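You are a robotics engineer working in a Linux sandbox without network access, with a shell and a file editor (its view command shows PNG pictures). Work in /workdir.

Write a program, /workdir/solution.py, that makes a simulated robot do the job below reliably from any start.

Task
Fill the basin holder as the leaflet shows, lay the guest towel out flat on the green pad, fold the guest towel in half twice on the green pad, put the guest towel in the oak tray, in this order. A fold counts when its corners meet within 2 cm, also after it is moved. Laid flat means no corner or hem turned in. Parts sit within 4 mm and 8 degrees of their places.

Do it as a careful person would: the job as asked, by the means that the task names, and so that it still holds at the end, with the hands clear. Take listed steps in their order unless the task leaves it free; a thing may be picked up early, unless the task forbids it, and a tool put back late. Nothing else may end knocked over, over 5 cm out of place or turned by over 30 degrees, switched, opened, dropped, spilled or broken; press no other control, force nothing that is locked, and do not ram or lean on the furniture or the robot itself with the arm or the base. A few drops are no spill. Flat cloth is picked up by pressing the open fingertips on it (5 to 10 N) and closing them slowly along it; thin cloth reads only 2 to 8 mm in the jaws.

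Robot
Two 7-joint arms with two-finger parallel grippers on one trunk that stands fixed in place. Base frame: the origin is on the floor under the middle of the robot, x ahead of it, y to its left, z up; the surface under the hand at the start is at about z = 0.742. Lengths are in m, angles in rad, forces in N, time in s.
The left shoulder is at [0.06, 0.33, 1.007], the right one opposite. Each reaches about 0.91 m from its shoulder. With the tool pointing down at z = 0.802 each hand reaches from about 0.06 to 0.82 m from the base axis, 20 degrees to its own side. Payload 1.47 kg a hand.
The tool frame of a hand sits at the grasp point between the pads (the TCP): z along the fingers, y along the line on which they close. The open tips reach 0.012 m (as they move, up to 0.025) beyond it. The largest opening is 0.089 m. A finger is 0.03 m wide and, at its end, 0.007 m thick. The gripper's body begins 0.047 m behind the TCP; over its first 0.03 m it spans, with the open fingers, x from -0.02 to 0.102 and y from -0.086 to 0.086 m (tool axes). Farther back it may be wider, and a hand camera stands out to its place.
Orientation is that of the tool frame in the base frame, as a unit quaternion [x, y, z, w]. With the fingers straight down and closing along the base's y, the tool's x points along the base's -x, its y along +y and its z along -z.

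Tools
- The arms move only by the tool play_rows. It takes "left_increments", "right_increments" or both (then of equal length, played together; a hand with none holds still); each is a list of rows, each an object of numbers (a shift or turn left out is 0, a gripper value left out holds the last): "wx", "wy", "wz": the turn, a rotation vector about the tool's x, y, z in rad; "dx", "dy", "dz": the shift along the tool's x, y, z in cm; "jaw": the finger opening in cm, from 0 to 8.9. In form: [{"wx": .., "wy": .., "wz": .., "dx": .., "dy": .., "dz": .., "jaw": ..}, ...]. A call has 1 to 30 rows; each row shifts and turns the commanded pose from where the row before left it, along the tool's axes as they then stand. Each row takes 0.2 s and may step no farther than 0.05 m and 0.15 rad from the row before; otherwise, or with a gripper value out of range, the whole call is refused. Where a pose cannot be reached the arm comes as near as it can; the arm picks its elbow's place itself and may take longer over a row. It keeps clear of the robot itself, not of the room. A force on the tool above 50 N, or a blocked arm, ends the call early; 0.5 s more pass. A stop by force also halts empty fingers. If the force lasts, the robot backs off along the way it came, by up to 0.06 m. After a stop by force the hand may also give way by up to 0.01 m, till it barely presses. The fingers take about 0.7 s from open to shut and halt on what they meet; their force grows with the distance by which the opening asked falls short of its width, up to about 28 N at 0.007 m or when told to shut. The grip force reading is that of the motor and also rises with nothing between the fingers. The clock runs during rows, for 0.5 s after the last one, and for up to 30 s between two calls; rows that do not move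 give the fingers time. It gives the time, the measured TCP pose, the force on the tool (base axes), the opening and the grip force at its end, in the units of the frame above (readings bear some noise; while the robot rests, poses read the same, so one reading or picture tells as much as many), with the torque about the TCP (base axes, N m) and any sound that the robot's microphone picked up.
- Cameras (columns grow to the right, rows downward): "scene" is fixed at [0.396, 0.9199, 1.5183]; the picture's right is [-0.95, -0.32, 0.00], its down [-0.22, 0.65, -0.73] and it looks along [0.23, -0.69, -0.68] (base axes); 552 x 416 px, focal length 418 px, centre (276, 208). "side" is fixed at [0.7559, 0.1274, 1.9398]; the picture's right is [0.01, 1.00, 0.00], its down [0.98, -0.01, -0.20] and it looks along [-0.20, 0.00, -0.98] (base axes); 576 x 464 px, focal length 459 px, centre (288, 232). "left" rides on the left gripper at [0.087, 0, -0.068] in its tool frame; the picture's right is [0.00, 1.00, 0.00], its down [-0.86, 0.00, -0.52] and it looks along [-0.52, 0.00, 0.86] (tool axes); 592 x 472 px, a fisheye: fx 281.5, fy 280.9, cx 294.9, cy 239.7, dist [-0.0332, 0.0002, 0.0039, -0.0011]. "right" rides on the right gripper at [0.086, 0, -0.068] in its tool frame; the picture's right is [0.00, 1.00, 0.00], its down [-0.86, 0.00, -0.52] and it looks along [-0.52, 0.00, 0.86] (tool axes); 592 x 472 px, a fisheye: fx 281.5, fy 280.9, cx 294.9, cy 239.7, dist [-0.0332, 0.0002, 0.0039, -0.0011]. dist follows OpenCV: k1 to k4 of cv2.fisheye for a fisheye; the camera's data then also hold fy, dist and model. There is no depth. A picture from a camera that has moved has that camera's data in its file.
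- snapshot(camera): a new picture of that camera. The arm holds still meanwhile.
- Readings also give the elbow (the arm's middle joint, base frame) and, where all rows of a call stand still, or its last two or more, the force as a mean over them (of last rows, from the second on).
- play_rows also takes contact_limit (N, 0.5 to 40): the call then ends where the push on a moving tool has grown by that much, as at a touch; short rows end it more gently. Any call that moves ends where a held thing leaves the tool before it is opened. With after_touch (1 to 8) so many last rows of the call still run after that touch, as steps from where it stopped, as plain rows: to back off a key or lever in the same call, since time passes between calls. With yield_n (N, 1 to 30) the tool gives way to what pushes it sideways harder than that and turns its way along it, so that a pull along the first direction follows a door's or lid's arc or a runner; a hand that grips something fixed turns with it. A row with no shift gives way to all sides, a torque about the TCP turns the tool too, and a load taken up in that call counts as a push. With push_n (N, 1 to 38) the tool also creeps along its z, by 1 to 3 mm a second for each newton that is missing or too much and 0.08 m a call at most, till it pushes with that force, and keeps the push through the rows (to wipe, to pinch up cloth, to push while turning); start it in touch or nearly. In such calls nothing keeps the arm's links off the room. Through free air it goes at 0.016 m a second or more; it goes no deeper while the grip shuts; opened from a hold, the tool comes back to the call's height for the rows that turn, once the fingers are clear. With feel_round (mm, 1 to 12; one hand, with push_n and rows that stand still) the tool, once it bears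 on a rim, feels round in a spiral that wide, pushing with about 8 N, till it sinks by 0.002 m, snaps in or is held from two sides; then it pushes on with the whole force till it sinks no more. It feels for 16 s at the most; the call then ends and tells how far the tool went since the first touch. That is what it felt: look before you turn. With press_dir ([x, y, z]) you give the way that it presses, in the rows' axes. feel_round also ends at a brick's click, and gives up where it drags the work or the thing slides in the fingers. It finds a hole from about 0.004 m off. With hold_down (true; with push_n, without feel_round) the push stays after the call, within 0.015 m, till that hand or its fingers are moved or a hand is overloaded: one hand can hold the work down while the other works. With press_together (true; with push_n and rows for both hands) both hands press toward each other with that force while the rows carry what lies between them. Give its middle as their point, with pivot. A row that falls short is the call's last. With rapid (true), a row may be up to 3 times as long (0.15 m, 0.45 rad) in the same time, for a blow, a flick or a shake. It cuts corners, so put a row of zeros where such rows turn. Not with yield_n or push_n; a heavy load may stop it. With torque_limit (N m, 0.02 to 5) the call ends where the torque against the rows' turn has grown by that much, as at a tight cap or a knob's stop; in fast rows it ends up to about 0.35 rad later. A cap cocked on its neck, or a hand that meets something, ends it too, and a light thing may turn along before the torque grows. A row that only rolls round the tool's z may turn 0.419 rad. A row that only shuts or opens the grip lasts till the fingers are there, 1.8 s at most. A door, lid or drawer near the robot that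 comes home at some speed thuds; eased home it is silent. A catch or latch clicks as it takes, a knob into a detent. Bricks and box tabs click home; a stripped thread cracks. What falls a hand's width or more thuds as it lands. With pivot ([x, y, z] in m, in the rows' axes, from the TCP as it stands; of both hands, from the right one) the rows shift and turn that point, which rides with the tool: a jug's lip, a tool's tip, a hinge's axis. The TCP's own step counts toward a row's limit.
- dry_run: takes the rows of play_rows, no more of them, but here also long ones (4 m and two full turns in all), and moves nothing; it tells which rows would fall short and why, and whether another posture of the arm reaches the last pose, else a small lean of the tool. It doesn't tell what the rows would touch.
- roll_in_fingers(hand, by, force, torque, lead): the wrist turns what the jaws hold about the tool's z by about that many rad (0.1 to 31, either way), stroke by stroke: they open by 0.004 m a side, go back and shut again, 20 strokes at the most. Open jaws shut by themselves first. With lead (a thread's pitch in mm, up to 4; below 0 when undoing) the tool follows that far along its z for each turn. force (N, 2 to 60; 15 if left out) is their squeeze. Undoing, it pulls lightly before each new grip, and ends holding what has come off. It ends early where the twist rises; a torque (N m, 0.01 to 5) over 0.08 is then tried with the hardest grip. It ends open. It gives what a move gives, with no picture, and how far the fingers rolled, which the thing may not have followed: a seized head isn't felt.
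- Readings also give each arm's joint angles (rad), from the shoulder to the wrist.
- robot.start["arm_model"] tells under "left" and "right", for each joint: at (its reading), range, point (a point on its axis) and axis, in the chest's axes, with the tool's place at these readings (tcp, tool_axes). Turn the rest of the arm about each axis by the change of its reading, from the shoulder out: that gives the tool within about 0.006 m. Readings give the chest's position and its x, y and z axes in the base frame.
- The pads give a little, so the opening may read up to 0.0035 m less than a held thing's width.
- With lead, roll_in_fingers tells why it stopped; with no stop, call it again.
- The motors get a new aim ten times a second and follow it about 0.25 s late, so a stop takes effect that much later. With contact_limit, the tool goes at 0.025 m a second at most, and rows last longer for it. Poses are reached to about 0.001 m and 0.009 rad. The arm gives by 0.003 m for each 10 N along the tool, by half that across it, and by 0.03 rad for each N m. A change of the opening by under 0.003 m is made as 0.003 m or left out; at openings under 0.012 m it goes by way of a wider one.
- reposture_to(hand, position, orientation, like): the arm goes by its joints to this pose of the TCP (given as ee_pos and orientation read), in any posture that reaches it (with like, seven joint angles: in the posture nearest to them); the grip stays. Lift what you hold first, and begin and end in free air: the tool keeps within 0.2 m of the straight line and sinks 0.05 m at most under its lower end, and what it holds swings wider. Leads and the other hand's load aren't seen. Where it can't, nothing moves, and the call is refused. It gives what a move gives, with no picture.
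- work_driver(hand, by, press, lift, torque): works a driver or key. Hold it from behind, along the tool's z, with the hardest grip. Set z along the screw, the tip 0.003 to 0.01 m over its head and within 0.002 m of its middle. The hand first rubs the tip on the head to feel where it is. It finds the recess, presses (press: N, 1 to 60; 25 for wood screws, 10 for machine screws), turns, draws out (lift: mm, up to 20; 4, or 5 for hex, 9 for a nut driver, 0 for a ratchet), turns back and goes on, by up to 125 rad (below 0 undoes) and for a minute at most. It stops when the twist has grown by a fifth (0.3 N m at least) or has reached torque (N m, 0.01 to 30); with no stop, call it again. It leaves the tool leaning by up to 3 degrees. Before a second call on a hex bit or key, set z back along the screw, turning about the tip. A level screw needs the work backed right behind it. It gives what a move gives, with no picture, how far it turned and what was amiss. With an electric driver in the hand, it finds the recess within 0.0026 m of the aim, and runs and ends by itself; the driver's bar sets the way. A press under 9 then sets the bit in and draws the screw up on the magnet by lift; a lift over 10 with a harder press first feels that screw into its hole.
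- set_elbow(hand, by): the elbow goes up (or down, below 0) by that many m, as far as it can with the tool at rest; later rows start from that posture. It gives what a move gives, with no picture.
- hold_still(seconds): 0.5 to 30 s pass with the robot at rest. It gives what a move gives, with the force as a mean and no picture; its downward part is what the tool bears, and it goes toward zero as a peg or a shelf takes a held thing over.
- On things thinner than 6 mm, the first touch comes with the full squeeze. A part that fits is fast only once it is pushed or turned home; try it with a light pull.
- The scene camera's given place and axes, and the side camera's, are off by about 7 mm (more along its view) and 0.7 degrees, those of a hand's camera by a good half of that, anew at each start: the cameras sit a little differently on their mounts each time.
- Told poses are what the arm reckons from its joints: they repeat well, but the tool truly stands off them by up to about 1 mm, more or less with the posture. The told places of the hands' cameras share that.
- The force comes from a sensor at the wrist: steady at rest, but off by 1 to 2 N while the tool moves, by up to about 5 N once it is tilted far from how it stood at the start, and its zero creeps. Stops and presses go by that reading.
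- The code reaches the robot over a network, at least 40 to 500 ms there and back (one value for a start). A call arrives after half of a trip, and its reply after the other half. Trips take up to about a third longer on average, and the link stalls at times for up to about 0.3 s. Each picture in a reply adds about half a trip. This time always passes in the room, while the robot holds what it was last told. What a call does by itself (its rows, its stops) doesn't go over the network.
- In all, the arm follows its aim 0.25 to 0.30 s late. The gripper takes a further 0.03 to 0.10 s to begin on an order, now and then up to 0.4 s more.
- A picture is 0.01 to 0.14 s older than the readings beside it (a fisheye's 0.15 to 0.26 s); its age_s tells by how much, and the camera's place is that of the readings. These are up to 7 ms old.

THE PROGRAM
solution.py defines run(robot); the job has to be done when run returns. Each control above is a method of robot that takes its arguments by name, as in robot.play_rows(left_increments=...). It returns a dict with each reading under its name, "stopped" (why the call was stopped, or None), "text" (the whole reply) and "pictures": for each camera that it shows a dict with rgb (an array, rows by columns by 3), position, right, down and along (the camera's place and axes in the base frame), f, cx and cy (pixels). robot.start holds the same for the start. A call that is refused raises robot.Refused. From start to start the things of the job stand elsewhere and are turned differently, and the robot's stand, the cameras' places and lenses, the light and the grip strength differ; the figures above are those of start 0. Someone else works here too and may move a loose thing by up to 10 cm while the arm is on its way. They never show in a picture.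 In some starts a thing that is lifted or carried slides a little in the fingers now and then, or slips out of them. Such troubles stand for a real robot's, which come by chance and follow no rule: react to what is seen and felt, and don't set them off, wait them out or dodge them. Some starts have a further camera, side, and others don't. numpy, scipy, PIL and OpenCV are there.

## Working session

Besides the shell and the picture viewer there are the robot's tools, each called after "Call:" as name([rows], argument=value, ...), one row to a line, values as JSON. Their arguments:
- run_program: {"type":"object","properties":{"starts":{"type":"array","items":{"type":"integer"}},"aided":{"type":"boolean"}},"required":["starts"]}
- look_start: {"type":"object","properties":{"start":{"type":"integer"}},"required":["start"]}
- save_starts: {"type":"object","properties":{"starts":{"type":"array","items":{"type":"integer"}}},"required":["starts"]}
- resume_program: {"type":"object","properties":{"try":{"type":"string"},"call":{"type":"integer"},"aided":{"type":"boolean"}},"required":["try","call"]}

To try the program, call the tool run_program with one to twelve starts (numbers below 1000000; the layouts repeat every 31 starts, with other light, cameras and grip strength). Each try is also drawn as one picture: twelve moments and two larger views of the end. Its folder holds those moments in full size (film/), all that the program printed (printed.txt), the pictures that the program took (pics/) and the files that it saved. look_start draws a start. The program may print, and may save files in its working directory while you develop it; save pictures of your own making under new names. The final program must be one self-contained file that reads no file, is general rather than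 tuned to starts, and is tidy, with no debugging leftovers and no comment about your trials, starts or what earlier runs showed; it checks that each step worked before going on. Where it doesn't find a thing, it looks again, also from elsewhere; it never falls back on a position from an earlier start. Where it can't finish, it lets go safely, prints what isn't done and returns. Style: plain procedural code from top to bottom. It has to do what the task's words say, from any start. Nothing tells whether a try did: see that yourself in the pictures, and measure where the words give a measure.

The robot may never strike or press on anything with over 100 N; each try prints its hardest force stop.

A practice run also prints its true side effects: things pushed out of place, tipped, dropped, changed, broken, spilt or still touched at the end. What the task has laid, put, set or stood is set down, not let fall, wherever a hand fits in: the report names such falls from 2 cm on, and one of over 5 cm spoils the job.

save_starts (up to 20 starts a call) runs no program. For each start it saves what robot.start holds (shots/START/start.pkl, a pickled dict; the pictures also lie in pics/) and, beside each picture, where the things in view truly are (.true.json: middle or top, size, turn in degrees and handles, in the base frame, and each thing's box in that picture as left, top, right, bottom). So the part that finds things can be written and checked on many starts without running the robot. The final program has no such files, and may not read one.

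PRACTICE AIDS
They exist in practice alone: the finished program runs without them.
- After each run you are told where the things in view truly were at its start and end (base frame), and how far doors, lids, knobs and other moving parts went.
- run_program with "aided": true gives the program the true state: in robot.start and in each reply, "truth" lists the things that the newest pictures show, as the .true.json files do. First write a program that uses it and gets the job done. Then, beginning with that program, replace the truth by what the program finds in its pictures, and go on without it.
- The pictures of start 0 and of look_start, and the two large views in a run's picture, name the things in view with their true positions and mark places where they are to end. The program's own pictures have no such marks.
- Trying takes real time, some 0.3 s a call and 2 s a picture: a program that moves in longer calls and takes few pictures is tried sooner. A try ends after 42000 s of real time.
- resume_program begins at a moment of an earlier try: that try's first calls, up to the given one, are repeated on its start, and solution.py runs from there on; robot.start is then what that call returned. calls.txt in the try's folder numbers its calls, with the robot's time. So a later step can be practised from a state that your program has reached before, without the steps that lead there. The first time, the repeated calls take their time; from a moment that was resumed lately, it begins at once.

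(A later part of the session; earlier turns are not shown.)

```bash
cd /workdir; cat dev/p4_towel.py
```

```text
# ---------------------------------------------------------------- seeing the towel

def towel_colour(view):
    strength = view["red"] + view["blue"]
    core = ndimage.binary_opening(view["free"] & (strength > 0.72) & (view["blue"] > 0.3), iterations=2)
    return ndimage.binary_propagation(core, mask=view["free"] & (strength > 0.5) & (view["blue"] > 0.2))


def towel_cells(views, z):
    """The cells of the table's map at the height z that are towel in a view and bare in none."""
    cloth, bare = np.zeros(CELLS.shape[:2], bool), np.zeros(CELLS.shape[:2], bool)
    for view in views:
        pixels, mask = project(view, on_z(CELLS, z)), towel_colour(view)
        cloth |= sample(mask, pixels) > 0.5
        bare |= sample(view["free"] & ~mask & (view["light"] > 4.0), pixels) > 0.5
    return ndimage.binary_fill_holes(largest(ndimage.binary_opening(cloth & ~bare, iterations=1)))


def lookout(hand, middle):
    """The pose from which this hand's camera sees the table round middle."""
    return at(middle + [0, SIDE[hand] * 0.21], 0.98), tool(-SIDE[hand] * np.pi / 2, 0.42)


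def survey(hands=HANDS, middle=None, layers=1):
    """Raise the hands given, look at the towel with them, and give its cells."""
    middle = known["spot"] if middle is None else middle
    rise(hands)
    go({hand: [lookout(hand, middle)] for hand in hands}, jaw=WIDE, rest=2)
    cells = towel_cells([look(hand) for hand in hands], PAD_Z + (layers - 0.3) * LAYER)
    dbg_map(cells)  #DBG
    if cells.sum() * CELL ** 2 < 0.008:
        raise Trouble("the towel is not in view")
    return cells


def outline_of(cells):
    """The outline of these cells, anticlockwise, as points one cell apart."""
    line = max(cv2.findContours(cells.astype(np.uint8), cv2.RETR_EXTERNAL, cv2.CHAIN_APPROX_NONE)[0], key=len)[:, 0]
    line = ndimage.gaussian_filter1d(CELLS[line[:, 1], line[:, 0]], 1.2, axis=0, mode="wrap")
    if cv2.contourArea(line.astype(np.float32), oriented=True) < 0:
        line = line[::-1]
    run = np.r_[0, np.cumsum(np.linalg.norm(np.diff(line, axis=0), axis=1))]
    return np.stack([np.interp(np.arange(0, run[-1], CELL), run, line[:, k]) for k in (0, 1)], -1)


def tips_of(cells):
    """The outline's corners: each one's place, its angle, and the ways and straight lengths of its two edges."""
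    line = outline_of(cells)
    forth, back = np.roll(line, -10, 0) - line, np.roll(line, 10, 0) - line
    angles = (bearing(back.T) - bearing(forth.T)) % (2 * np.pi)
    tips = []
    for index in np.flatnonzero((angles < 2.35) & (angles == ndimage.minimum_filter1d(angles, 17, mode="wrap"))):
        tip, feet = {"place": line[index]}, []
        for name, sense in (("forth", 1), ("back", -1)):
            edge = line[(index + sense * np.arange(3, 100)) % len(line)]
            tip[name] = unit(edge[12:20].mean(0) - edge[:6].mean(0))
            off = np.abs((edge - edge[:20].mean(0)) @ across(tip[name])) > 0.004 + 0.25 * CELL * np.arange(len(edge))
            tip[name + "_length"] = CELL * (3 + np.argmax(np.r_[off, True]))
            feet.append(edge[:6].mean(0) @ across(tip[name]) - sense * CELL / 2)
        meeting = np.linalg.lstsq([across(tip["forth"]), across(tip["back"])], feet, rcond=None)[0]
        if np.linalg.norm(meeting - tip["place"]) < 0.01:
            tip["place"] = meeting
        tip["angle"] = (bearing(tip["back"]) - bearing(tip["forth"])) % (2 * np.pi)
        tip["inward"] = heading(bearing(tip["forth"]) + tip["angle"] / 2)
        tips.append(tip)
    return tips


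def squareness(tip):
    """From 0 to 1: how much a tip looks like a corner of the cloth."""
    return np.exp(-((tip["angle"] - np.pi / 2) / 0.5) ** 2) * min(1, min(tip["forth_length"], tip["back_length"]) / 0.05)


def rectangle_of(cells):
    """The middle of the cells' bounding rectangle, the way of its long side (leftward) and its two lengths."""
    middle, size, degrees = cv2.minAreaRect(outline_of(cells).astype(np.float32))
    way = heading(np.radians(degrees + (90 if size[0] < size[1] else 0)))
    return np.array(middle), way * np.sign(way[1]), max(size) + CELL, min(size) + CELL


def corners_of(cells, along):
    """The outline's four corners, by hand and by sense: 1 for the far ones, -1 for the near ones."""
    line = np.r_[outline_of(cells), np.reshape([tip["place"] for tip in tips_of(cells)], (-1, 2))]
    return {(hand, sense): line[np.argmax(line @ (SIDE[hand] * along - sense * across(along)))]
            for hand in HANDS for sense in (1, -1)}


def breadths(cells, way):
    """How broad the cells are across this way, strip by strip, leaving out both ends."""
    run = CELLS[cells] @ way
    inner = np.arange(run.min() + 0.04, run.max() - 0.04, 0.01)
    return np.array([np.maximum(0, 1 - np.abs(run - middle) / 0.012).sum() for middle in inner]) * CELL ** 2 / 0.012


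def lies_flat(cells):
    """Whether the towel has its full length and width everywhere, which no turned corner or hem leaves it."""
    _, along, long, short = rectangle_of(cells)
    if long < TOWEL_LONG - 0.02 or short < TOWEL_SHORT - 0.02:
        return False
    corners = corners_of(cells, along)
    lengths = [np.linalg.norm(corners["left", sense] - corners["right", sense]) for sense in (1, -1)]
    widths = [np.linalg.norm(corners[hand, 1] - corners[hand, -1]) for hand in HANDS]
    dbg("flat?", np.array(lengths), np.array(widths), np.array([breadths(cells, across(along)).min(), breadths(cells, along).min()]), np.array([long, short]))  #DBG
    return (min(*lengths, *breadths(cells, across(along))) > TOWEL_LONG - 0.012
            and min(*widths, *breadths(cells, along)) > TOWEL_SHORT - 0.011)


def on_pad(cells):
    return (np.abs(pad_local(CELLS[cells])) < PAD_HALF + 0.004).all()


# ---------------------------------------------------------------- handling cloth

PINCH = 0.06  # the opening from which cloth is pinched from above
INSET = 0.021  # how far from a corner its hem is pinched
SPRING = 0.043  # how far beyond the fingers a pinched hem comes down
TIPS = 0.024  # how far the shut fingertips stand beyond the TCP


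def holds_cloth(hand):
    return 0.0012 < opening(hand) < 0.04


def standing(hand, place, axes, width):
    """The pose with the fingertips at this place. Beyond the upright reach the hand leans, along its pads' faces."""
    sense = np.sign(axes[:2, 0] @ heading(outward(hand, place)))
    for lean in sense * np.arange(0, 1.1, 0.05):
        leant = axes @ spin([0, lean, 0])
        point = place - tip_reach(width) * leant[:, 2] + 0.014 * leant[:, 0] * np.clip(lean / 0.1, -1, 1)
        if in_reach(hand, point, leant):
            return point, leant
    raise Trouble("the towel is out of reach")


def pinch(poses, width, sweeps):
    """Press the open fingertips down from these poses and shut them slowly, each hand shifting by its sweep meanwhile."""
    widths = np.arange(width, 0.001, -0.0036)[1:]
    for _ in range(2):
        go({hand: [(at(point, max(point[2] + 0.02, min(aimed(hand)[2], 0.88))), axes)] for hand, (point, axes) in poses.items()},
           jaw=width, rest=1)
        go({hand: [point + 0.012 * UP, point] for hand, (point, _) in poses.items()}, speed=0.15)
        rows = {}
        for hand, (_, axes) in poses.items():
            dx, dy, _ = (100 * axes.T @ at(sweeps[hand], 0) / len(widths)).tolist()
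            rows[hand] = [dict(dx=dx + 0.06 * (-1) ** k, dy=dy, jaw=100 * float(now) * (now > 0.012)) for k, now in enumerate(widths)]
        play({hand: [{"dz": 0.0}] * 3 + part + [{"dz": 0.0}] * 2 for hand, part in rows.items()}, push_n=7.0)
        known["aim"].update({hand: pose(hand) for hand in poses})
        dbg_state("shut", list(poses))  #DBG
        move({hand: [aimed(hand, 0.02 * UP)] for hand in poses}, speed=0.1)
        poses = {hand: poses[hand] for hand in poses if not holds_cloth(hand)}
        if not poses:
            return
        dbg("MISSED", list(poses))  #DBG
    raise Trouble("a pinch caught no cloth")


def pinch_place(cells, point, yaw):
    """The place nearest to a point where both fingertips stand on the cloth."""
    places = CELLS[cells & (np.linalg.norm(CELLS - point, axis=-1) < 0.09)]
    feet = np.array([a * heading(yaw) + b * across(heading(yaw))
                     for a in (-0.013, 0, 0.013) for b in (-PINCH / 2 - 0.006, 0, PINCH / 2 + 0.006)])
    misses = (~cells[cell_of(places[:, None] + feet)]).sum(1)
    return places[np.argmin(0.012 * misses + np.linalg.norm(places - point, axis=1))]


def tip_pose(hand, cells, tip):
    """The pose for pinching a tip from above, and how far from the tip that is; None if there is no such pose."""
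    best = easy_yaw(hand, tip["place"], bearing(across(tip["inward"])))
    if not in_reach(hand, at(tip["place"] + 0.045 * tip["inward"], PAD_Z + 0.04), tool(best)):
        best = outward(hand, tip["place"])
    for yaw in (best, outward(hand, tip["place"])):
        place = pinch_place(cells, tip["place"], yaw)
        if np.linalg.norm(place - shoulder(hand)[:2]) < 0.87:
            point, axes = standing(hand, at(place, PAD_Z + 0.02), tool(yaw), PINCH)
            if clearance(placed((point - 0.02 * UP, axes), hand_points(PINCH))) > 0.004:
                return (point, axes), np.linalg.norm(place - tip["place"])
    return None


def pinch_tip(hand, cells, tips):
    """Pinch the first of these tips that the hand can get at. Gives how far from the tip the hold is."""
    for tip in tips:
        plan = tip_pose(hand, cells, tip)
        if plan:
            dbg("tip", tip["place"], round(tip["angle"], 2), plan[0][0], round(plan[1], 3))  #DBG
            pinch({hand: plan[0]}, PINCH, {hand: np.zeros(2)})
            return plan[1]
    raise Trouble("no tip of the towel can be pinched")


def hem_pose(hand, point, inward, yaw, width, layers):
    """The pose with one fingertip on the pad just outside a hem, and the other on the cloth."""
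    thickness = layers * (LAYER - 0.0005)
    tilt = np.arcsin(thickness / width)
    place = at(point + inward * (width / 2 * np.cos(tilt) - 0.003), PAD_Z + thickness / 2 + 0.008)
    return standing(hand, place, tool(yaw, tilt, bearing(inward)), width)


def pinch_hems(grips, width=0.045, layers=1):
    """Pinch the hem at each hand's (point, way inward, yaw): the outer finger sweeps it against the inner one."""
    pinch({hand: hem_pose(hand, *grip, width, layers) for hand, grip in grips.items()}, width,
          {hand: grip[1] * width / 2 for hand, grip in grips.items()})


def corner_grip(hand, corner, edge, sense):
    """The grip on the hem that runs from this corner along edge; sense is 1 for a far hem and -1 for a near one."""
    return corner + INSET * edge, -SIDE[hand] * sense * across(edge), bearing(edge)


def carry(ways, **options):
    """A move with the towel in these hands."""
    go(ways, **options)
    if not all(holds_cloth(hand) for hand in ways):
        raise Trouble("the towel slipped out of the fingers")


def both_ends(middle, span):
    return {hand: middle + SIDE[hand] * known["along"] * span / 2 for hand in HANDS}


def draw_taut(most):
    """Draw the hands apart till the cloth between them pulls, up to the span given. Gives the span."""
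    along = at(known["along"], 0)
    more = most - (aimed("left") - aimed("right")) @ along
    move({hand: [aimed(hand, SIDE[hand] * along * more / 2)] for hand in HANDS}, speed=0.025, contact_limit=2.5)
    dbg_state("taut")  #DBG
    if not all(holds_cloth(hand) for hand in HANDS):
        raise Trouble("the towel slipped out of the fingers")
    return (aimed("left") - aimed("right")) @ along


def hang_and_lay(middle, full, yaws, way, z):
    """Hang the towel taut between the hands, which hold it about full apart, and lay it down behind them.

    They move along way and end on both sides of middle, at the height z. Gives how far apart they are."""
    hang = TOWEL_SHORT - SPRING + 0.006
    starts = both_ends(middle - way * (hang + 0.07), full - 0.035)
    carry({hand: [aimed(hand, 0.03 * UP), leaning(hand, at(starts[hand], PAD_Z + TIPS + hang + 0.03), yaws[hand])]
           for hand in HANDS}, speed=0.2, rest=2)
    span = draw_taut(full + 0.015)
    carry({hand: [leaning(hand, at(end - 0.03 * way, z + 0.03), yaws[hand]), leaning(hand, at(end, z), yaws[hand])]
           for hand, end in both_ends(middle, span - 0.003).items()}, speed=0.14)
    dbg_state("laid %.3f of %.3f" % (span, full))  #DBG
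    return span


def sweep_off(hands, way):
    """Let go of pinched hems, and brush them out along way."""
    set_jaws(hands, 0.022)
    go({hand: [aimed(hand, at(0.02 * way, 0))] for hand in hands}, jaw=0.06, speed=0.05)
    move({hand: [aimed(hand, at(0.045 * way, 0)), aimed(hand, at(0.055 * way, 0.04))] for hand in hands}, speed=0.08)


def let_go():
    """Put down on the pad whatever cloth the hands hold, and open them."""
    known["aim"] = {hand: pose(hand) for hand in HANDS}
    high = [hand for hand in HANDS if holds_cloth(hand) and aimed(hand)[2] > 0.83]
    ends = both_ends(known["spot"] - 0.1 * known["far"], 0.28)
    ways = {hand: [leaning(hand, at(ends[hand], 0.815), bearing(known["aim"][hand][1][:, 0]))] for hand in high}
    if len(high) == 1:
        clear = OTHER[high[0]]
        set_jaws([clear], 0.05)
        rise([clear])
        ways[clear] = [parked(clear)]
    if high:
        move(ways, speed=0.15)
    set_jaws(HANDS, 0.05)


def parked(hand):
    """A pose that is out of the other hand's way."""
    return at(pad_point(0, 0) * [0, 1] + [0.45, SIDE[hand] * 0.42], 1.02), tool(-SIDE[hand] * np.pi / 2)


# ---------------------------------------------------------------- laying the towel flat

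def inward_yaws():
    return {hand: bearing(-SIDE[hand] * known["along"]) for hand in HANDS}


def lay_long_edge(insets, yaws, sense):
    """Lay the towel on its spot by the long edge in the hands, which goes to the far side if sense is 1."""
    way = sense * known["far"]
    middle = known["spot"] + way * (TOWEL_SHORT / 2 - SPRING) + known["along"] * (insets["right"] - insets["left"]) / 2
    hang_and_lay(middle, TOWEL_LONG - insets["left"] - insets["right"], yaws, way, PAD_Z + TIPS + LAYER + 0.01)
    sweep_off(HANDS, way)


def shake_out(cells, swapper):
    """Open a heap: hang it by a tip, then by its diagonal, then by a long edge, for which one hand takes a new hold."""
    spot, along, far = known["spot"], known["along"], known["far"]
    diagonal, middle = np.hypot(TOWEL_LONG, TOWEL_SHORT), CELLS[cells].mean(0)
    go({"left": [parked("left")]})
    insets = {"right": pinch_tip("right", cells, sorted(tips_of(cells), key=lambda tip: (
        0.25 * (tip["place"] - middle) @ along + 0.03 * tip["angle"] - np.linalg.norm(tip["place"] - middle) - 0.04 * squareness(tip))))}

    # Hung by any point, the towel's lowest point is a corner; it is drawn out as the tail of a strip.
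    yaws = {hand: bearing(far) for hand in HANDS}
    line, top = spot - 0.03 * far, PAD_Z + diagonal - insets["right"] + 0.025
    carry({"right": [aimed("right", 0.06 * UP), leaning("right", at(line + 0.08 * along, top - 0.1), yaws["right"]),
                     leaning("right", at(line + 0.1 * along, top), yaws["right"])]}, speed=0.2, rest=2)
    carry({"right": [leaning("right", at(line - 0.37 * along, 0.92), yaws["right"])]}, speed=0.17)
    cells = survey(["left"], line - 0.07 * along)
    tips = sorted(tips_of(cells), key=lambda tip: -tip["place"] @ along - 0.03 * squareness(tip))
    insets["left"] = pinch_tip("left", cells, tips[:1])

    # Laid down by its diagonal, the towel shows its other two corners.
    full = diagonal - insets["right"] - insets["left"] - 0.006
    middle = spot - 0.12 * far + (0.16 - full / 2) * along
    hang_and_lay(middle, full, yaws, -far, 0.81)
    end = aimed(swapper)[:2]
    set_jaws([swapper], 0.03)
    cells = survey([swapper], middle + 0.12 * far + 0.05 * SIDE[swapper] * along)
    tips = [tip for tip in tips_of(cells) if 0 < SIDE[swapper] * (end - tip["place"]) @ along < 0.24 and (tip["place"] - end) @ far > 0.1]
    if not tips:
        raise Trouble("the towel shows no side corner")
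    tip = max(tips, key=lambda tip: tip["place"] @ far + 0.05 * squareness(tip))
    dbg("side", tip["place"], round(tip["angle"], 2))  #DBG
    pinch_hems({swapper: corner_grip(swapper, tip["place"], tip["back" if swapper == "left" else "forth"], 1)})
    lay_long_edge({swapper: INSET, OTHER[swapper]: 0.8 * insets[OTHER[swapper]]}, {**yaws, swapper: inward_yaws()[swapper]}, -1)


def long_edge(cells):
    """The grips on the best long edge that has two clean corners, and 1 if it is the far one, else -1; or None."""
    best, best_score = None, 0.25
    tips = tips_of(cells)
    for first in tips:
        for second in tips:
            length, way = np.linalg.norm(second["place"] - first["place"]), unit(second["place"] - first["place"])
            outside = ((CELLS[cells] - first["place"]) @ across(way) < -0.06).mean()
            if not 0.33 < length < TOWEL_LONG + 0.02 or abs(way @ known["along"]) < 0.7 or outside > 0.02:
                continue
            sense = int(np.sign(way @ known["along"]))
            score = np.sqrt(squareness(first) * squareness(second)) * (length / TOWEL_LONG) ** 4
            score *= max(0, min(first["forth"] @ way, -second["back"] @ way)) * (1 if sense > 0 else 0.6)
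            hands = HANDS[::-sense]
            grips = {hands[0]: corner_grip(hands[0], first["place"], first["forth"], sense),
                     hands[1]: corner_grip(hands[1], second["place"], second["back"], sense)}
            if score > best_score:
                best, best_score = (grips, sense), score
    dbg("long edge", round(best_score, 2), best and (best[1], [g[0] for g in best[0].values()]))  #DBG
    return best


def lay_flat():
    """Bring the towel from any state to lying flat on the pad. Gives its cells."""
    heaps = 0
    for _ in range(10):
        try:
            cells = survey()
            if lies_flat(cells) and on_pad(cells):
                return cells
            edge = long_edge(cells)
            if edge is None:
                heaps += 1
                shake_out(cells, HANDS[heaps % 3 == 0])
            else:
                pinch_hems(edge[0])
                lay_long_edge({hand: INSET for hand in HANDS}, inward_yaws(), -edge[1])
        except Trouble as trouble:
            print("Trying again, as", trouble)
            dbg("TROUBLE", trouble)  #DBG
            let_go()
    raise Trouble("the towel does not come to lie flat")


# ---------------------------------------------------------------- folding

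# The second fold takes the inner layer a shorter way than the outer one; the first fold makes up for half of that.
LEAD = 0.009


def fold_over(holds, way, yaws, layers, apexes):
    """Bring pinched hems over these apexes to these holds, and let them down there."""
    z = PAD_Z + TIPS + 2 * layers * LAYER
    carry({hand: [leaning(hand, apexes[hand], yaws[hand]), leaning(hand, at(hold - 0.025 * way, z + 0.025), yaws[hand]),
                  leaning(hand, at(hold, z + 0.01), yaws[hand])] for hand, hold in holds.items()}, speed=0.12)
    dbg_state("over", list(holds))  #DBG
    sweep_off(list(holds), way)


def fold_lengthwise(cells):
    """Fold the flat towel's far edge onto its near edge."""
    corners = corners_of(cells, known["along"])
    pinch_hems({hand: corner_grip(hand, corners[hand, 1], unit(corners[OTHER[hand], 1] - corners[hand, 1]), 1) for hand in HANDS})
    along = unit(corners["left", -1] - corners["right", -1])
    holds = {hand: corners[hand, -1] + (LEAD - SIDE[hand] * INSET) * along - SPRING * across(along) for hand in HANDS}
    apexes = {hand: at((aimed(hand)[:2] + hold) / 2, PAD_Z + TIPS + 0.005 + np.linalg.norm(aimed(hand)[:2] - hold) / 2)
              for hand, hold in holds.items()}
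    fold_over(holds, across(along), {hand: bearing(-SIDE[hand] * along) for hand in HANDS}, 1, apexes)


def end_of(cells, hand, along):
    """At this hand's end of a folded towel: the corner where the hems meet, and the way from there along the end."""
    line = outline_of(cells)
    run, side = SIDE[hand] * line @ along, -line @ across(along)
    near = run > run.max() - 0.07
    low, high = side[near].min(), side[near].max()
    end = line[near & (side > low + 0.015) & (side < high - 0.025)]
    hem = line[near & (run < run.max() - 0.025) & (side < (low + high) / 2)]
    if len(end) < 10 or len(hem) < 5:
        raise Trouble("the towel's end is not seen")
    slope, offset = np.polyfit(-end @ across(along), end @ along, 1)
    low = np.median(-hem @ across(along))
    return (offset + slope * low) * along - low * across(along), unit(slope * along - across(along))


def fold_across(cells):
    """Fold the strip's right end onto its left end, after drawing that end clear of the holder."""
    along, from_corner = rectangle_of(cells)[1], 0.06
    corner, edge = end_of(cells, "right", along)
    pinch_hems({"right": (corner + from_corner * edge, across(edge), bearing(edge))}, 0.05, 2)
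    height = TOWEL_LONG / 2 - 0.02
    top = aimed("right")[:2] - along * max(0, known["spot"][1] - 0.04)
    carry({"right": [(at(top, PAD_Z + TIPS + height), tool(bearing(-across(along))))]}, speed=0.1)
    cells = survey(["left"], top + 0.25 * along, 2)
    corner, edge = end_of(cells, "left", along)
    dbg("tail", corner, edge)  #DBG
    along = unit(corner + from_corner * edge - top)
    hold = corner + from_corner * edge - (SPRING + 0.005 + LEAD / 2) * along
    go({"left": [parked("left")]})
    fold_over({"right": hold}, along, {"right": bearing(edge)}, 2, {"right": at(hold - 0.18 * along, PAD_Z + TIPS + height - 0.01)})


# ---------------------------------------------------------------- the tray

def find_tray():
    """Look for the tray to the right of the pad, from more and more places."""
    views = []
    for x, y, yaw in ((-0.04, -0.42, 1.57), (-0.1, -0.36, 0.0), (0.0, -0.5, 0.8), (-0.12, -0.28, -0.8)):
        rise(["right"])
        go({"right": [leaning("right", at(pad_point(x, y), 1.0), yaw, 0.2)]}, rest=2)
        views.append(look("right"))
        frame = locate(TRAY, views, cells_near(pad_point(0, -0.42), 0.36)) if len(views) > 1 else None
        if frame:
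            return note(TRAY, frame)
    raise Trouble("the tray was not found")


def put_in_tray(cells):
    """Take the folded towel by its open end, hang it over the tray and lay it in there."""
    _, along, long, short = rectangle_of(cells)
    corner, edge = end_of(cells, "left", along)
    from_corner, floor = 0.055, TABLE_Z + 0.006
    go({"left": [parked("left")]})
    pinch_hems({"right": (corner + from_corner * edge, -across(edge), bearing(edge))}, 0.055, 4)
    carry({"right": [(aimed("right", at(-0.08 * along, 0.1)), tool(bearing(edge))), aimed("right", at(-0.1 * along, 0.2))]}, speed=0.15)
    for _ in range(3):
        middle, axes = known["frames"][TRAY]
        way = axes[:2, 0] * np.sign(axes[0, 0])
        hold = middle[:2] + way * (long / 2 - 0.055) + across(way) * (short / 2 - from_corner)
        yaw = bearing(-across(way))
        carry({"right": [leaning("right", at(hold - 0.19 * way, floor + TIPS + 0.2), yaw)]}, speed=0.15, rest=3)
        if (track(TRAY, [look("right")]) or 0.0) < 0.015:
            break
    z = floor + TIPS + 4 * LAYER
    carry({"right": [leaning("right", at(hold - 0.03 * way, z + 0.035), yaw), leaning("right", at(hold, z + 0.008), yaw)]}, speed=0.12)
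    dbg_state("laid", ["right"])  #DBG
    set_jaws(["right"], 0.03)
    go({"right": [aimed("right", at(0.026 * way, 0))]}, jaw=0.085, speed=0.05)
    go({"right": [aimed("right", 0.06 * UP)]}, speed=0.1)


def choose_spot():
    """Where on the pad the towel is to lie: within reach, and clear of the holder."""
    known["along"], known["far"] = pad_axes()[:, 1], pad_axes()[:, 0]
    room = holder_side(known["frames"][HOLDER]) - 0.025 - TOWEL_LONG / 2 if HOLDER in known["frames"] else 0.0
    known["spot"] = pad_point(np.clip(0.55 - known["pad"][0], -0.07, 0.02), np.clip(room, -0.03, -0.005))
```

```bash
cd /workdir; cat dev/p1_motion.py; cat dev/p2_camera.py
```

```text
# ---------------------------------------------------------------- geometry

def unit(v):
    v = np.asarray(v, float)
    return v / (np.linalg.norm(v) + 1e-12)


def wrap(angle):
    return (angle + np.pi) % (2 * np.pi) - np.pi


def bearing(v):
    return np.arctan2(v[1], v[0])


def heading(angle):
    return np.array([np.cos(angle), np.sin(angle)])


def across(v):
    """The level vector a quarter turn to the left of v."""
    return np.array([-v[1], v[0]])


def at(xy, z):
    return np.array([xy[0], xy[1], z], float)


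def spin(vector):
    return Rotation.from_rotvec(np.asarray(vector, float)).as_matrix()


def turn_between(a, b):
    return Rotation.from_matrix(a.T @ b).as_rotvec()


def tool(yaw, lean=0.0, towards=None):
    """Tool axes: fingers down, camera on the side of yaw, the tips leaning to the bearing given."""
    c, s = np.cos(yaw), np.sin(yaw)
    towards = yaw if towards is None else towards
    return spin(-lean * at(across(heading(towards)), 0)) @ np.array([[c, s, 0], [s, -c, 0], [0, 0, -1.0]])


def tip_reach(opening):
    """How far the fingertips stand beyond the TCP at this opening."""
    return np.sqrt(0.055 ** 2 - (opening / 2 - 0.009) ** 2) - 0.030


# ---------------------------------------------------------------- the arms

def shoulder(hand):
    return known["chest"] + known["chest_axes"] @ known["model"][hand]["point"][0]


def outward(hand, point):
    return bearing(np.asarray(point)[:2] - shoulder(hand)[:2])


def stretch_of(hand, point, axes):
    """How far from the shoulder the wrist has to be for this pose; the arm spans 0.649 m."""
    wrist = point - 0.247 * axes[:, 2] - shoulder(hand)
    along = wrist @ axes[:, 2]
    return np.hypot(along, np.linalg.norm(wrist - along * axes[:, 2]) - 0.076)


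def in_reach(hand, point, axes):
    return stretch_of(hand, point, axes) < 0.636


def leaning(hand, point, yaw, least=0.0):
    """The pose at this point that leans outward no more than the reach asks for."""
    for lean in np.arange(least, 1.4, 0.04):
        axes = tool(yaw, lean, outward(hand, point))
        if stretch_of(hand, point, axes) < 0.62:
            break
    return np.asarray(point, float), axes


def easy_yaw(hand, point, yaw):
    """Of yaw and its opposite, the one with the last joint nearer to the middle of its range."""
    out = outward(hand, point)
    return out + wrap(2 * (yaw - out)) / 2


def forward(hand, joints):
    """The TCP, the tool axes, and the joints' points and axes at these joint angles."""
    model = known["model"][hand]
    turn, shift, points, axes = known["chest_axes"], known["chest"], [], []
    for point, axis, angle in zip(np.array(model["point"]), model["axis"], np.subtract(joints, model["at"])):
        points.append(turn @ point + shift)
        axes.append(turn @ unit(axis))
        step = spin(unit(axis) * angle)
        shift, turn = shift + turn @ (point - step @ point), turn @ step
    return turn @ model["tcp"] + shift, turn @ np.array(model["tool_axes"]).T, np.array(points), np.array(axes)


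def inverse(hand, point, axes, joints=None):
    """Joint angles for a pose, elbow up unless others are given to begin from; None if out of reach."""
    model = known["model"][hand]
    low, high = np.array(model["range"]).T
    if joints is None:
        out = outward(hand, point)
        joints = np.array([out * model["axis"][0][2], 0.2, 0, 1.6, 0, 1.3, SIDE[hand] * wrap(bearing(axes[:, 0]) - out)])
    for _ in range(60):
        tcp, now, points, pivots = forward(hand, joints)
        miss = np.r_[point - tcp, 0.3 * now @ turn_between(now, axes)]
        if np.linalg.norm(miss) < 5e-4:
            return joints
        slope = np.r_[np.cross(pivots, tcp - points).T, 0.3 * pivots.T]
        step = slope.T @ np.linalg.solve(slope @ slope.T + 1e-4 * np.eye(6), miss)
        joints = np.clip(joints + step * min(1, 0.3 / np.abs(step).max()), low + 0.05, high - 0.05)
    return None


def pose(hand):
    reply = known["reply"]
    return np.array(reply[hand + "_ee_pos"], float), Rotation.from_quat(reply[hand + "_orientation"]).as_matrix()


def opening(hand):
    return known["reply"][hand + "_opening"]


def force(hand):
    return np.array(known["reply"][hand + "_force"], float)


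def call(control, **arguments):
    reply = getattr(known["robot"], control)(**arguments)
    if "left_ee_pos" in reply:
        known["reply"] = reply
    dbg_reply(control, reply)  #DBG
    return reply


def rows_along(poses, costs, count, ease):
    """So many rows that lead through the poses; costs is the running length of the way in rows."""
    share = np.arange(1, count + 1) / count
    if ease:
        share = share - 0.6 * np.sin(2 * np.pi * share) / (2 * np.pi)
    rows, (point, axes) = [], poses[0]
    for cost in share * costs[-1]:
        leg = min(np.searchsorted(costs, cost, "right"), len(poses) - 1)
        part = (cost - costs[leg - 1]) / (costs[leg] - costs[leg - 1])
        (p0, a0), (p1, a1) = poses[leg - 1], poses[leg]
        next_point, next_axes = p0 + part * (p1 - p0), a0 @ spin(part * turn_between(a0, a1))
        values = np.r_[100 * axes.T @ (next_point - point), turn_between(axes, next_axes)]
        rows.append(dict(zip(("dx", "dy", "dz", "wx", "wy", "wz"), values.tolist())))
        point, axes = next_point, next_axes
    return rows


def play(rows, **options):
    """Play each hand's rows together. Tells whether they all ran."""
    for first in range(0, len(next(iter(rows.values()))), 30):
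        reply = call("play_rows", **{hand + "_increments": part[first:first + 30] for hand, part in rows.items()}, **options)
        if reply["stopped"] or "out of reach" in reply["text"]:
            known["aim"].update({hand: pose(hand) for hand in rows})
            return False
    return True


def roll_of(hand, point, axes):
    """About the last joint's angle in this pose: 0 with the camera on the far side."""
    out = outward(hand, point)
    upright = Rotation.align_vectors([-UP], [axes[:, 2]])[0].as_matrix() @ axes
    return wrap(bearing(upright[:, 0]) - out)


def move(ways, speed=0.24, jaw=None, ease=False, rest=0, **options):
    """Lead each hand through its way, a list of points or (point, axes). Tells whether they all arrived."""
    plans = {}
    for hand, way in ways.items():
        poses = [known["aim"][hand]]
        for stop in way:
            stop = stop if isinstance(stop, tuple) else (np.asarray(stop, float), poses[-1][1])
            rolls = roll_of(hand, *poses[-1]), roll_of(hand, *stop)
            if abs(rolls[0] - rolls[1]) > 2.2:
                middle = (poses[-1][0] + stop[0]) / 2
                poses.append(leaning(hand, middle, outward(hand, middle) + np.mean(rolls)))
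            poses.append(stop)
        legs = [max(np.linalg.norm(b[0] - a[0]) / (0.2 * speed), np.linalg.norm(turn_between(a[1], b[1])) / 0.145, 1e-6)
                for a, b in zip(poses, poses[1:])]
        plans[hand] = poses, np.r_[0, np.cumsum(legs)]
    count = int(np.ceil(max(costs[-1] for _, costs in plans.values()) * (1.6 if ease else 1)))
    rows = {hand: rows_along(*plan, count, ease) + [{"dz": 0.0}] * rest for hand, plan in plans.items()}
    if jaw is not None:
        for hand in rows:
            rows[hand][0]["jaw"] = 100.0 * jaw
    if not play(rows, **options):
        return False
    for hand, (poses, _) in plans.items():
        astray = np.linalg.norm(pose(hand)[0] - poses[-1][0]) > 0.012
        known["aim"][hand] = pose(hand) if astray else poses[-1]
    return True


def go(ways, **options):
    """A move that has to arrive."""
    if not move(ways, **options):
        raise Trouble("a move was cut short: %s" % (known["reply"]["stopped"] or "out of reach"))


def aimed(hand, shift=0.0):
    return known["aim"][hand][0] + shift


def set_jaws(hands, width):
    play({hand: [{"jaw": 100.0 * width}] for hand in hands})


def reposture(hand, point, axes):
    """Go to a pose by the joints, elbow up."""
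    joints = inverse(hand, point, axes)
    if joints is None:
        raise Trouble("no posture for the %s arm" % hand)
    call("reposture_to", hand=hand, position=np.asarray(point, float).tolist(),
         orientation=Rotation.from_matrix(axes).as_quat().tolist(), like=joints.tolist())
    known["aim"][hand] = pose(hand)


def wake(robot):
    start = robot.start
    known.clear()
    known.update(robot=robot, reply=start, model=start["arm_model"], chest=np.array(start["chest position"], float),
                 chest_axes=np.array(start["chest axes"], float).T, mount={}, tint={}, frames={}, seated=[])
    known["aim"] = {hand: pose(hand) for hand in HANDS}


# ---------------------------------------------------------------- the hand cameras

def view_of(hand, picture):
    """A hand's picture with its colours as logs of red and blue over green, and the parts free of the gripper."""
    rgb = picture["rgb"].astype(np.float32)
    logs = np.log(cv2.GaussianBlur(rgb, (0, 0), 0.8) + 2)
    view = dict(picture, hand=hand, rgb=rgb, light=logs[..., 1], tint=logs[..., [0, 2]] - logs[..., 1:2])
    rows, columns = np.indices(rgb.shape[:2])
    inside = np.hypot(columns - view["cx"], rows - view["cy"]) < 1.02 * view["f"]
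    body = rows > view["cy"] + 0.55 * view["f"]
    dark = (rgb.max(-1) < 62) & (rows > view["cy"]) & (np.abs(view["tint"]).max(-1) < 0.3)
    fingers = ndimage.binary_propagation(body, mask=body | ndimage.binary_opening(dark, iterations=2))
    fingers = cv2.morphologyEx(fingers.astype(np.uint8), cv2.MORPH_CLOSE, np.ones((11, 11), np.uint8))
    view["free"] = inside & (cv2.dilate(fingers, np.ones((9, 9), np.uint8)) == 0)
    green = view["free"] & (view["tint"][..., 0] < -0.09) & (view["tint"][..., 1] < -0.05) & (view["light"] > 4.2)
    if green.sum() > 8000 or hand not in known["tint"]:
        known["tint"][hand] = np.median(view["tint"][green], axis=0) if green.any() else np.array([-0.21, -0.25])
    view["red"], view["blue"] = np.moveaxis(view["tint"] - known["tint"][hand], -1, 0).astype(np.float32)
    return view


def look(hand):
    return view_of(hand, call("snapshot", camera=hand)["pictures"][hand])


def camera_pose(view, mount=None):
    """The camera's place and axes, with its mount's error taken out."""
    mount = known["mount"].get(view["hand"], np.zeros(6)) if mount is None else mount
    axes = np.array([view["right"], view["down"], view["along"]], float).T
    return view["position"] + axes @ mount[:3], axes @ spin(mount[3:])


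def bend(view, angle):
    k = view["dist"]
    return angle * (1 + angle ** 2 * (k[0] + angle ** 2 * (k[1] + angle ** 2 * (k[2] + angle ** 2 * k[3]))))


def project(view, points):
    """The pixels of points in the base frame."""
    origin, axes = camera_pose(view)
    x, y, z = np.moveaxis((np.asarray(points, float) - origin) @ axes, -1, 0)
    radius = np.hypot(x, y) + 1e-12
    scale = bend(view, np.minimum(np.arctan2(radius, z), 1.6)) / radius
    return np.stack([view["cx"] + view["f"] * scale * x, view["cy"] + view["fy"] * scale * y], -1)


def rays(view, pixels, mount=None):
    """The camera's place and the directions in which it sees these pixels."""
    origin, axes = camera_pose(view, mount)
    pixels = np.asarray(pixels, float)
    x, y = (pixels[..., 0] - view["cx"]) / view["f"], (pixels[..., 1] - view["cy"]) / view["fy"]
    radius = np.hypot(x, y) + 1e-12
    angle = radius
    for _ in range(6):
        angle = angle + radius - bend(view, angle)
    return origin, np.stack([np.sin(angle) * x / radius, np.sin(angle) * y / radius, np.cos(angle)], -1) @ axes.T


def on_level(view, pixels, z, mount=None):
    """Where the pixels' rays meet the level z, as x and y."""
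    origin, ways = rays(view, pixels, mount)
    return origin[:2] + ways[..., :2] * (z - origin[2]) / np.minimum(ways[..., 2:], -1e-3)


def sample(image, pixels):
    """An image's values at a two-dimensional array of pixels."""
    return cv2.remap(image.astype(np.float32), pixels.astype(np.float32), None, cv2.INTER_LINEAR)


def on_z(xy, z):
    return np.concatenate([xy, np.broadcast_to(z, np.shape(xy)[:-1])[..., None]], -1)


def largest(mask):
    labels, count = ndimage.label(mask)
    return labels == 1 + np.argmax(np.bincount(labels.ravel())[1:]) if count else np.zeros(mask.shape, bool)


def pad_colour(view):
    return view["free"] & (np.abs(view["red"]) < 0.13) & (np.abs(view["blue"]) < 0.13)


def table_colour(view):
    return view["free"] & (np.abs(view["red"] - 0.3) < 0.06) & (np.abs(view["blue"] - 0.02) < 0.06)


# ---------------------------------------------------------------- the pad, and the cameras' mounts

def pad_axes(pad=None):
    yaw = (known["pad"] if pad is None else pad)[2]
    return np.array([heading(yaw), across(heading(yaw))]).T


def pad_point(x, y):
    """The point x beyond and y to the left of the pad's middle."""
    return known["pad"][:2] + pad_axes() @ [x, y]


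def pad_local(xy):
    return (np.asarray(xy)[..., :2] - known["pad"][:2]) @ pad_axes()


def rough_pad(views):
    """The pad's middle and turn from the green in these views, or None."""
    grid = np.moveaxis(np.mgrid[0.15:1.15:0.004, -0.6:0.6:0.004], 0, -1)
    green = np.zeros(grid.shape[:2], bool)
    for view in views:
        green |= sample(pad_colour(view), project(view, on_z(grid, PAD_Z))) > 0.5
    green = largest(ndimage.binary_opening(green, np.ones((7, 7))))
    if green.sum() < 5000:
        return None
    middle, size, degrees = cv2.minAreaRect(grid[green].astype(np.float32))
    if np.abs(np.sort(size) - 2 * PAD_HALF).max() > 0.05:
        return None
    return np.r_[middle, wrap(4 * np.radians(degrees)) / 4]


def pad_edge_pixels(view, width):
    """Pixels on the pad's edges, sought within width of where they should be, and each edge's normal."""
    offsets = np.linspace(-width, width, 41)
    spots, normals = [], []
    for normal in np.array([[1.0, 0], [-1, 0], [0, 1], [0, -1]]):
        reach = np.abs(across(normal)) @ PAD_HALF - 0.02
        for along in np.arange(-reach, reach, 0.008):
            spots.append(normal * PAD_HALF + along * across(normal))
            normals.append(normal)
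    spots, normals = np.array(spots), np.array(normals)
    lines = known["pad"][:2] + (spots[:, None] + offsets[:, None] * normals[:, None]) @ pad_axes().T
    pixels = project(view, on_z(lines, PAD_Z))
    redness = sample(view["rgb"][..., 0], pixels)
    inner, outer = redness[:, :4].mean(1), redness[:, -4:].mean(1)
    good = (sample(pad_colour(view), pixels)[:, :4].min(1) > 0.9) & (sample(view["free"], pixels).min(1) > 0.9)
    good &= (sample(view["red"], pixels)[:, -3] > 0.22) & (sample(view["blue"], pixels)[:, -3] < 0.15) & (outer > 1.3 * inner)
    share = (redness - inner[:, None]) / (outer - inner + 1e-6)[:, None]
    after = np.clip(np.argmax(share > 0.5, axis=1), 1, 40)
    each = np.arange(len(spots))
    part = (0.5 - share[each, after - 1]) / (share[each, after] - share[each, after - 1] + 1e-9)
    found = pixels[each, after - 1] + np.clip(part, 0, 1)[:, None] * (pixels[each, after] - pixels[each, after - 1])
    return found[good], normals[good]


def calibrate(views):
    """Fit the pad's place and the errors of the cameras' mounts to the pad's edges in these views."""
    def misses(values):
        out = [values[3:15] / np.tile([0.004] * 3 + [0.007] * 3, 2)]
        for view, (pixels, normals) in zip(views, edges):
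            mount = values[3:9] if view["hand"] == "left" else values[9:15]
            seen = on_level(view, pixels, PAD_Z, mount)
            distance = np.linalg.norm(on_z(seen, PAD_Z) - view["position"], axis=1)
            local = (seen - values[:2]) @ pad_axes(values)
            beyond = (local * normals).sum(1) - np.abs(normals) @ PAD_HALF
            out.append(beyond / distance ** 2 * (view["position"][2] - PAD_Z) * view["f"])
        return np.concatenate(out)

    values = np.r_[known["pad"], np.zeros(12)]
    for width in (0.022, 0.012, 0.01):
        edges = [pad_edge_pixels(view, width) for view in views]
        values = least_squares(misses, values, loss="soft_l1", f_scale=0.5, x_scale=0.003).x
        known["pad"], known["mount"] = values[:3], {"left": values[3:9], "right": values[9:15]}
    dbg("calibrated", np.round(values * 1000, 1).tolist(), [len(e[0]) for e in edges], np.median(np.abs(misses(values))))  #DBG


def find_pad():
    """Look at the pad with both hands from several sides, and give those views."""
    views = [view_of(hand, known["robot"].start["pictures"][hand]) for hand in HANDS]
    reposture("left", np.array([0.45, 0.30, 1.06]), tool(-0.5))
    reposture("right", np.array([0.45, -0.20, 1.06]), tool(0.4))
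    for left, right in (((0.50, 0.16), (0.50, -0.16)), ((0.58, 0.28), (0.58, -0.04)), ((0.58, 0.04), (0.58, -0.28))):
        go({"left": [leaning("left", at(left, 1.06), 0.0, 0.2)], "right": [leaning("right", at(right, 1.06), 0.0, 0.2)]}, rest=1)
        views += [look(hand) for hand in HANDS]
        known["pad"] = rough_pad(views)
        if known["pad"] is not None:
            break
    else:
        raise Trouble("the green pad was not found")
    go({hand: [leaning(hand, at(pad_point(-0.06, SIDE[hand] * 0.2), 0.97), -SIDE[hand] * np.pi / 2)] for hand in HANDS}, rest=1)
    return views + [look(hand) for hand in HANDS]
```

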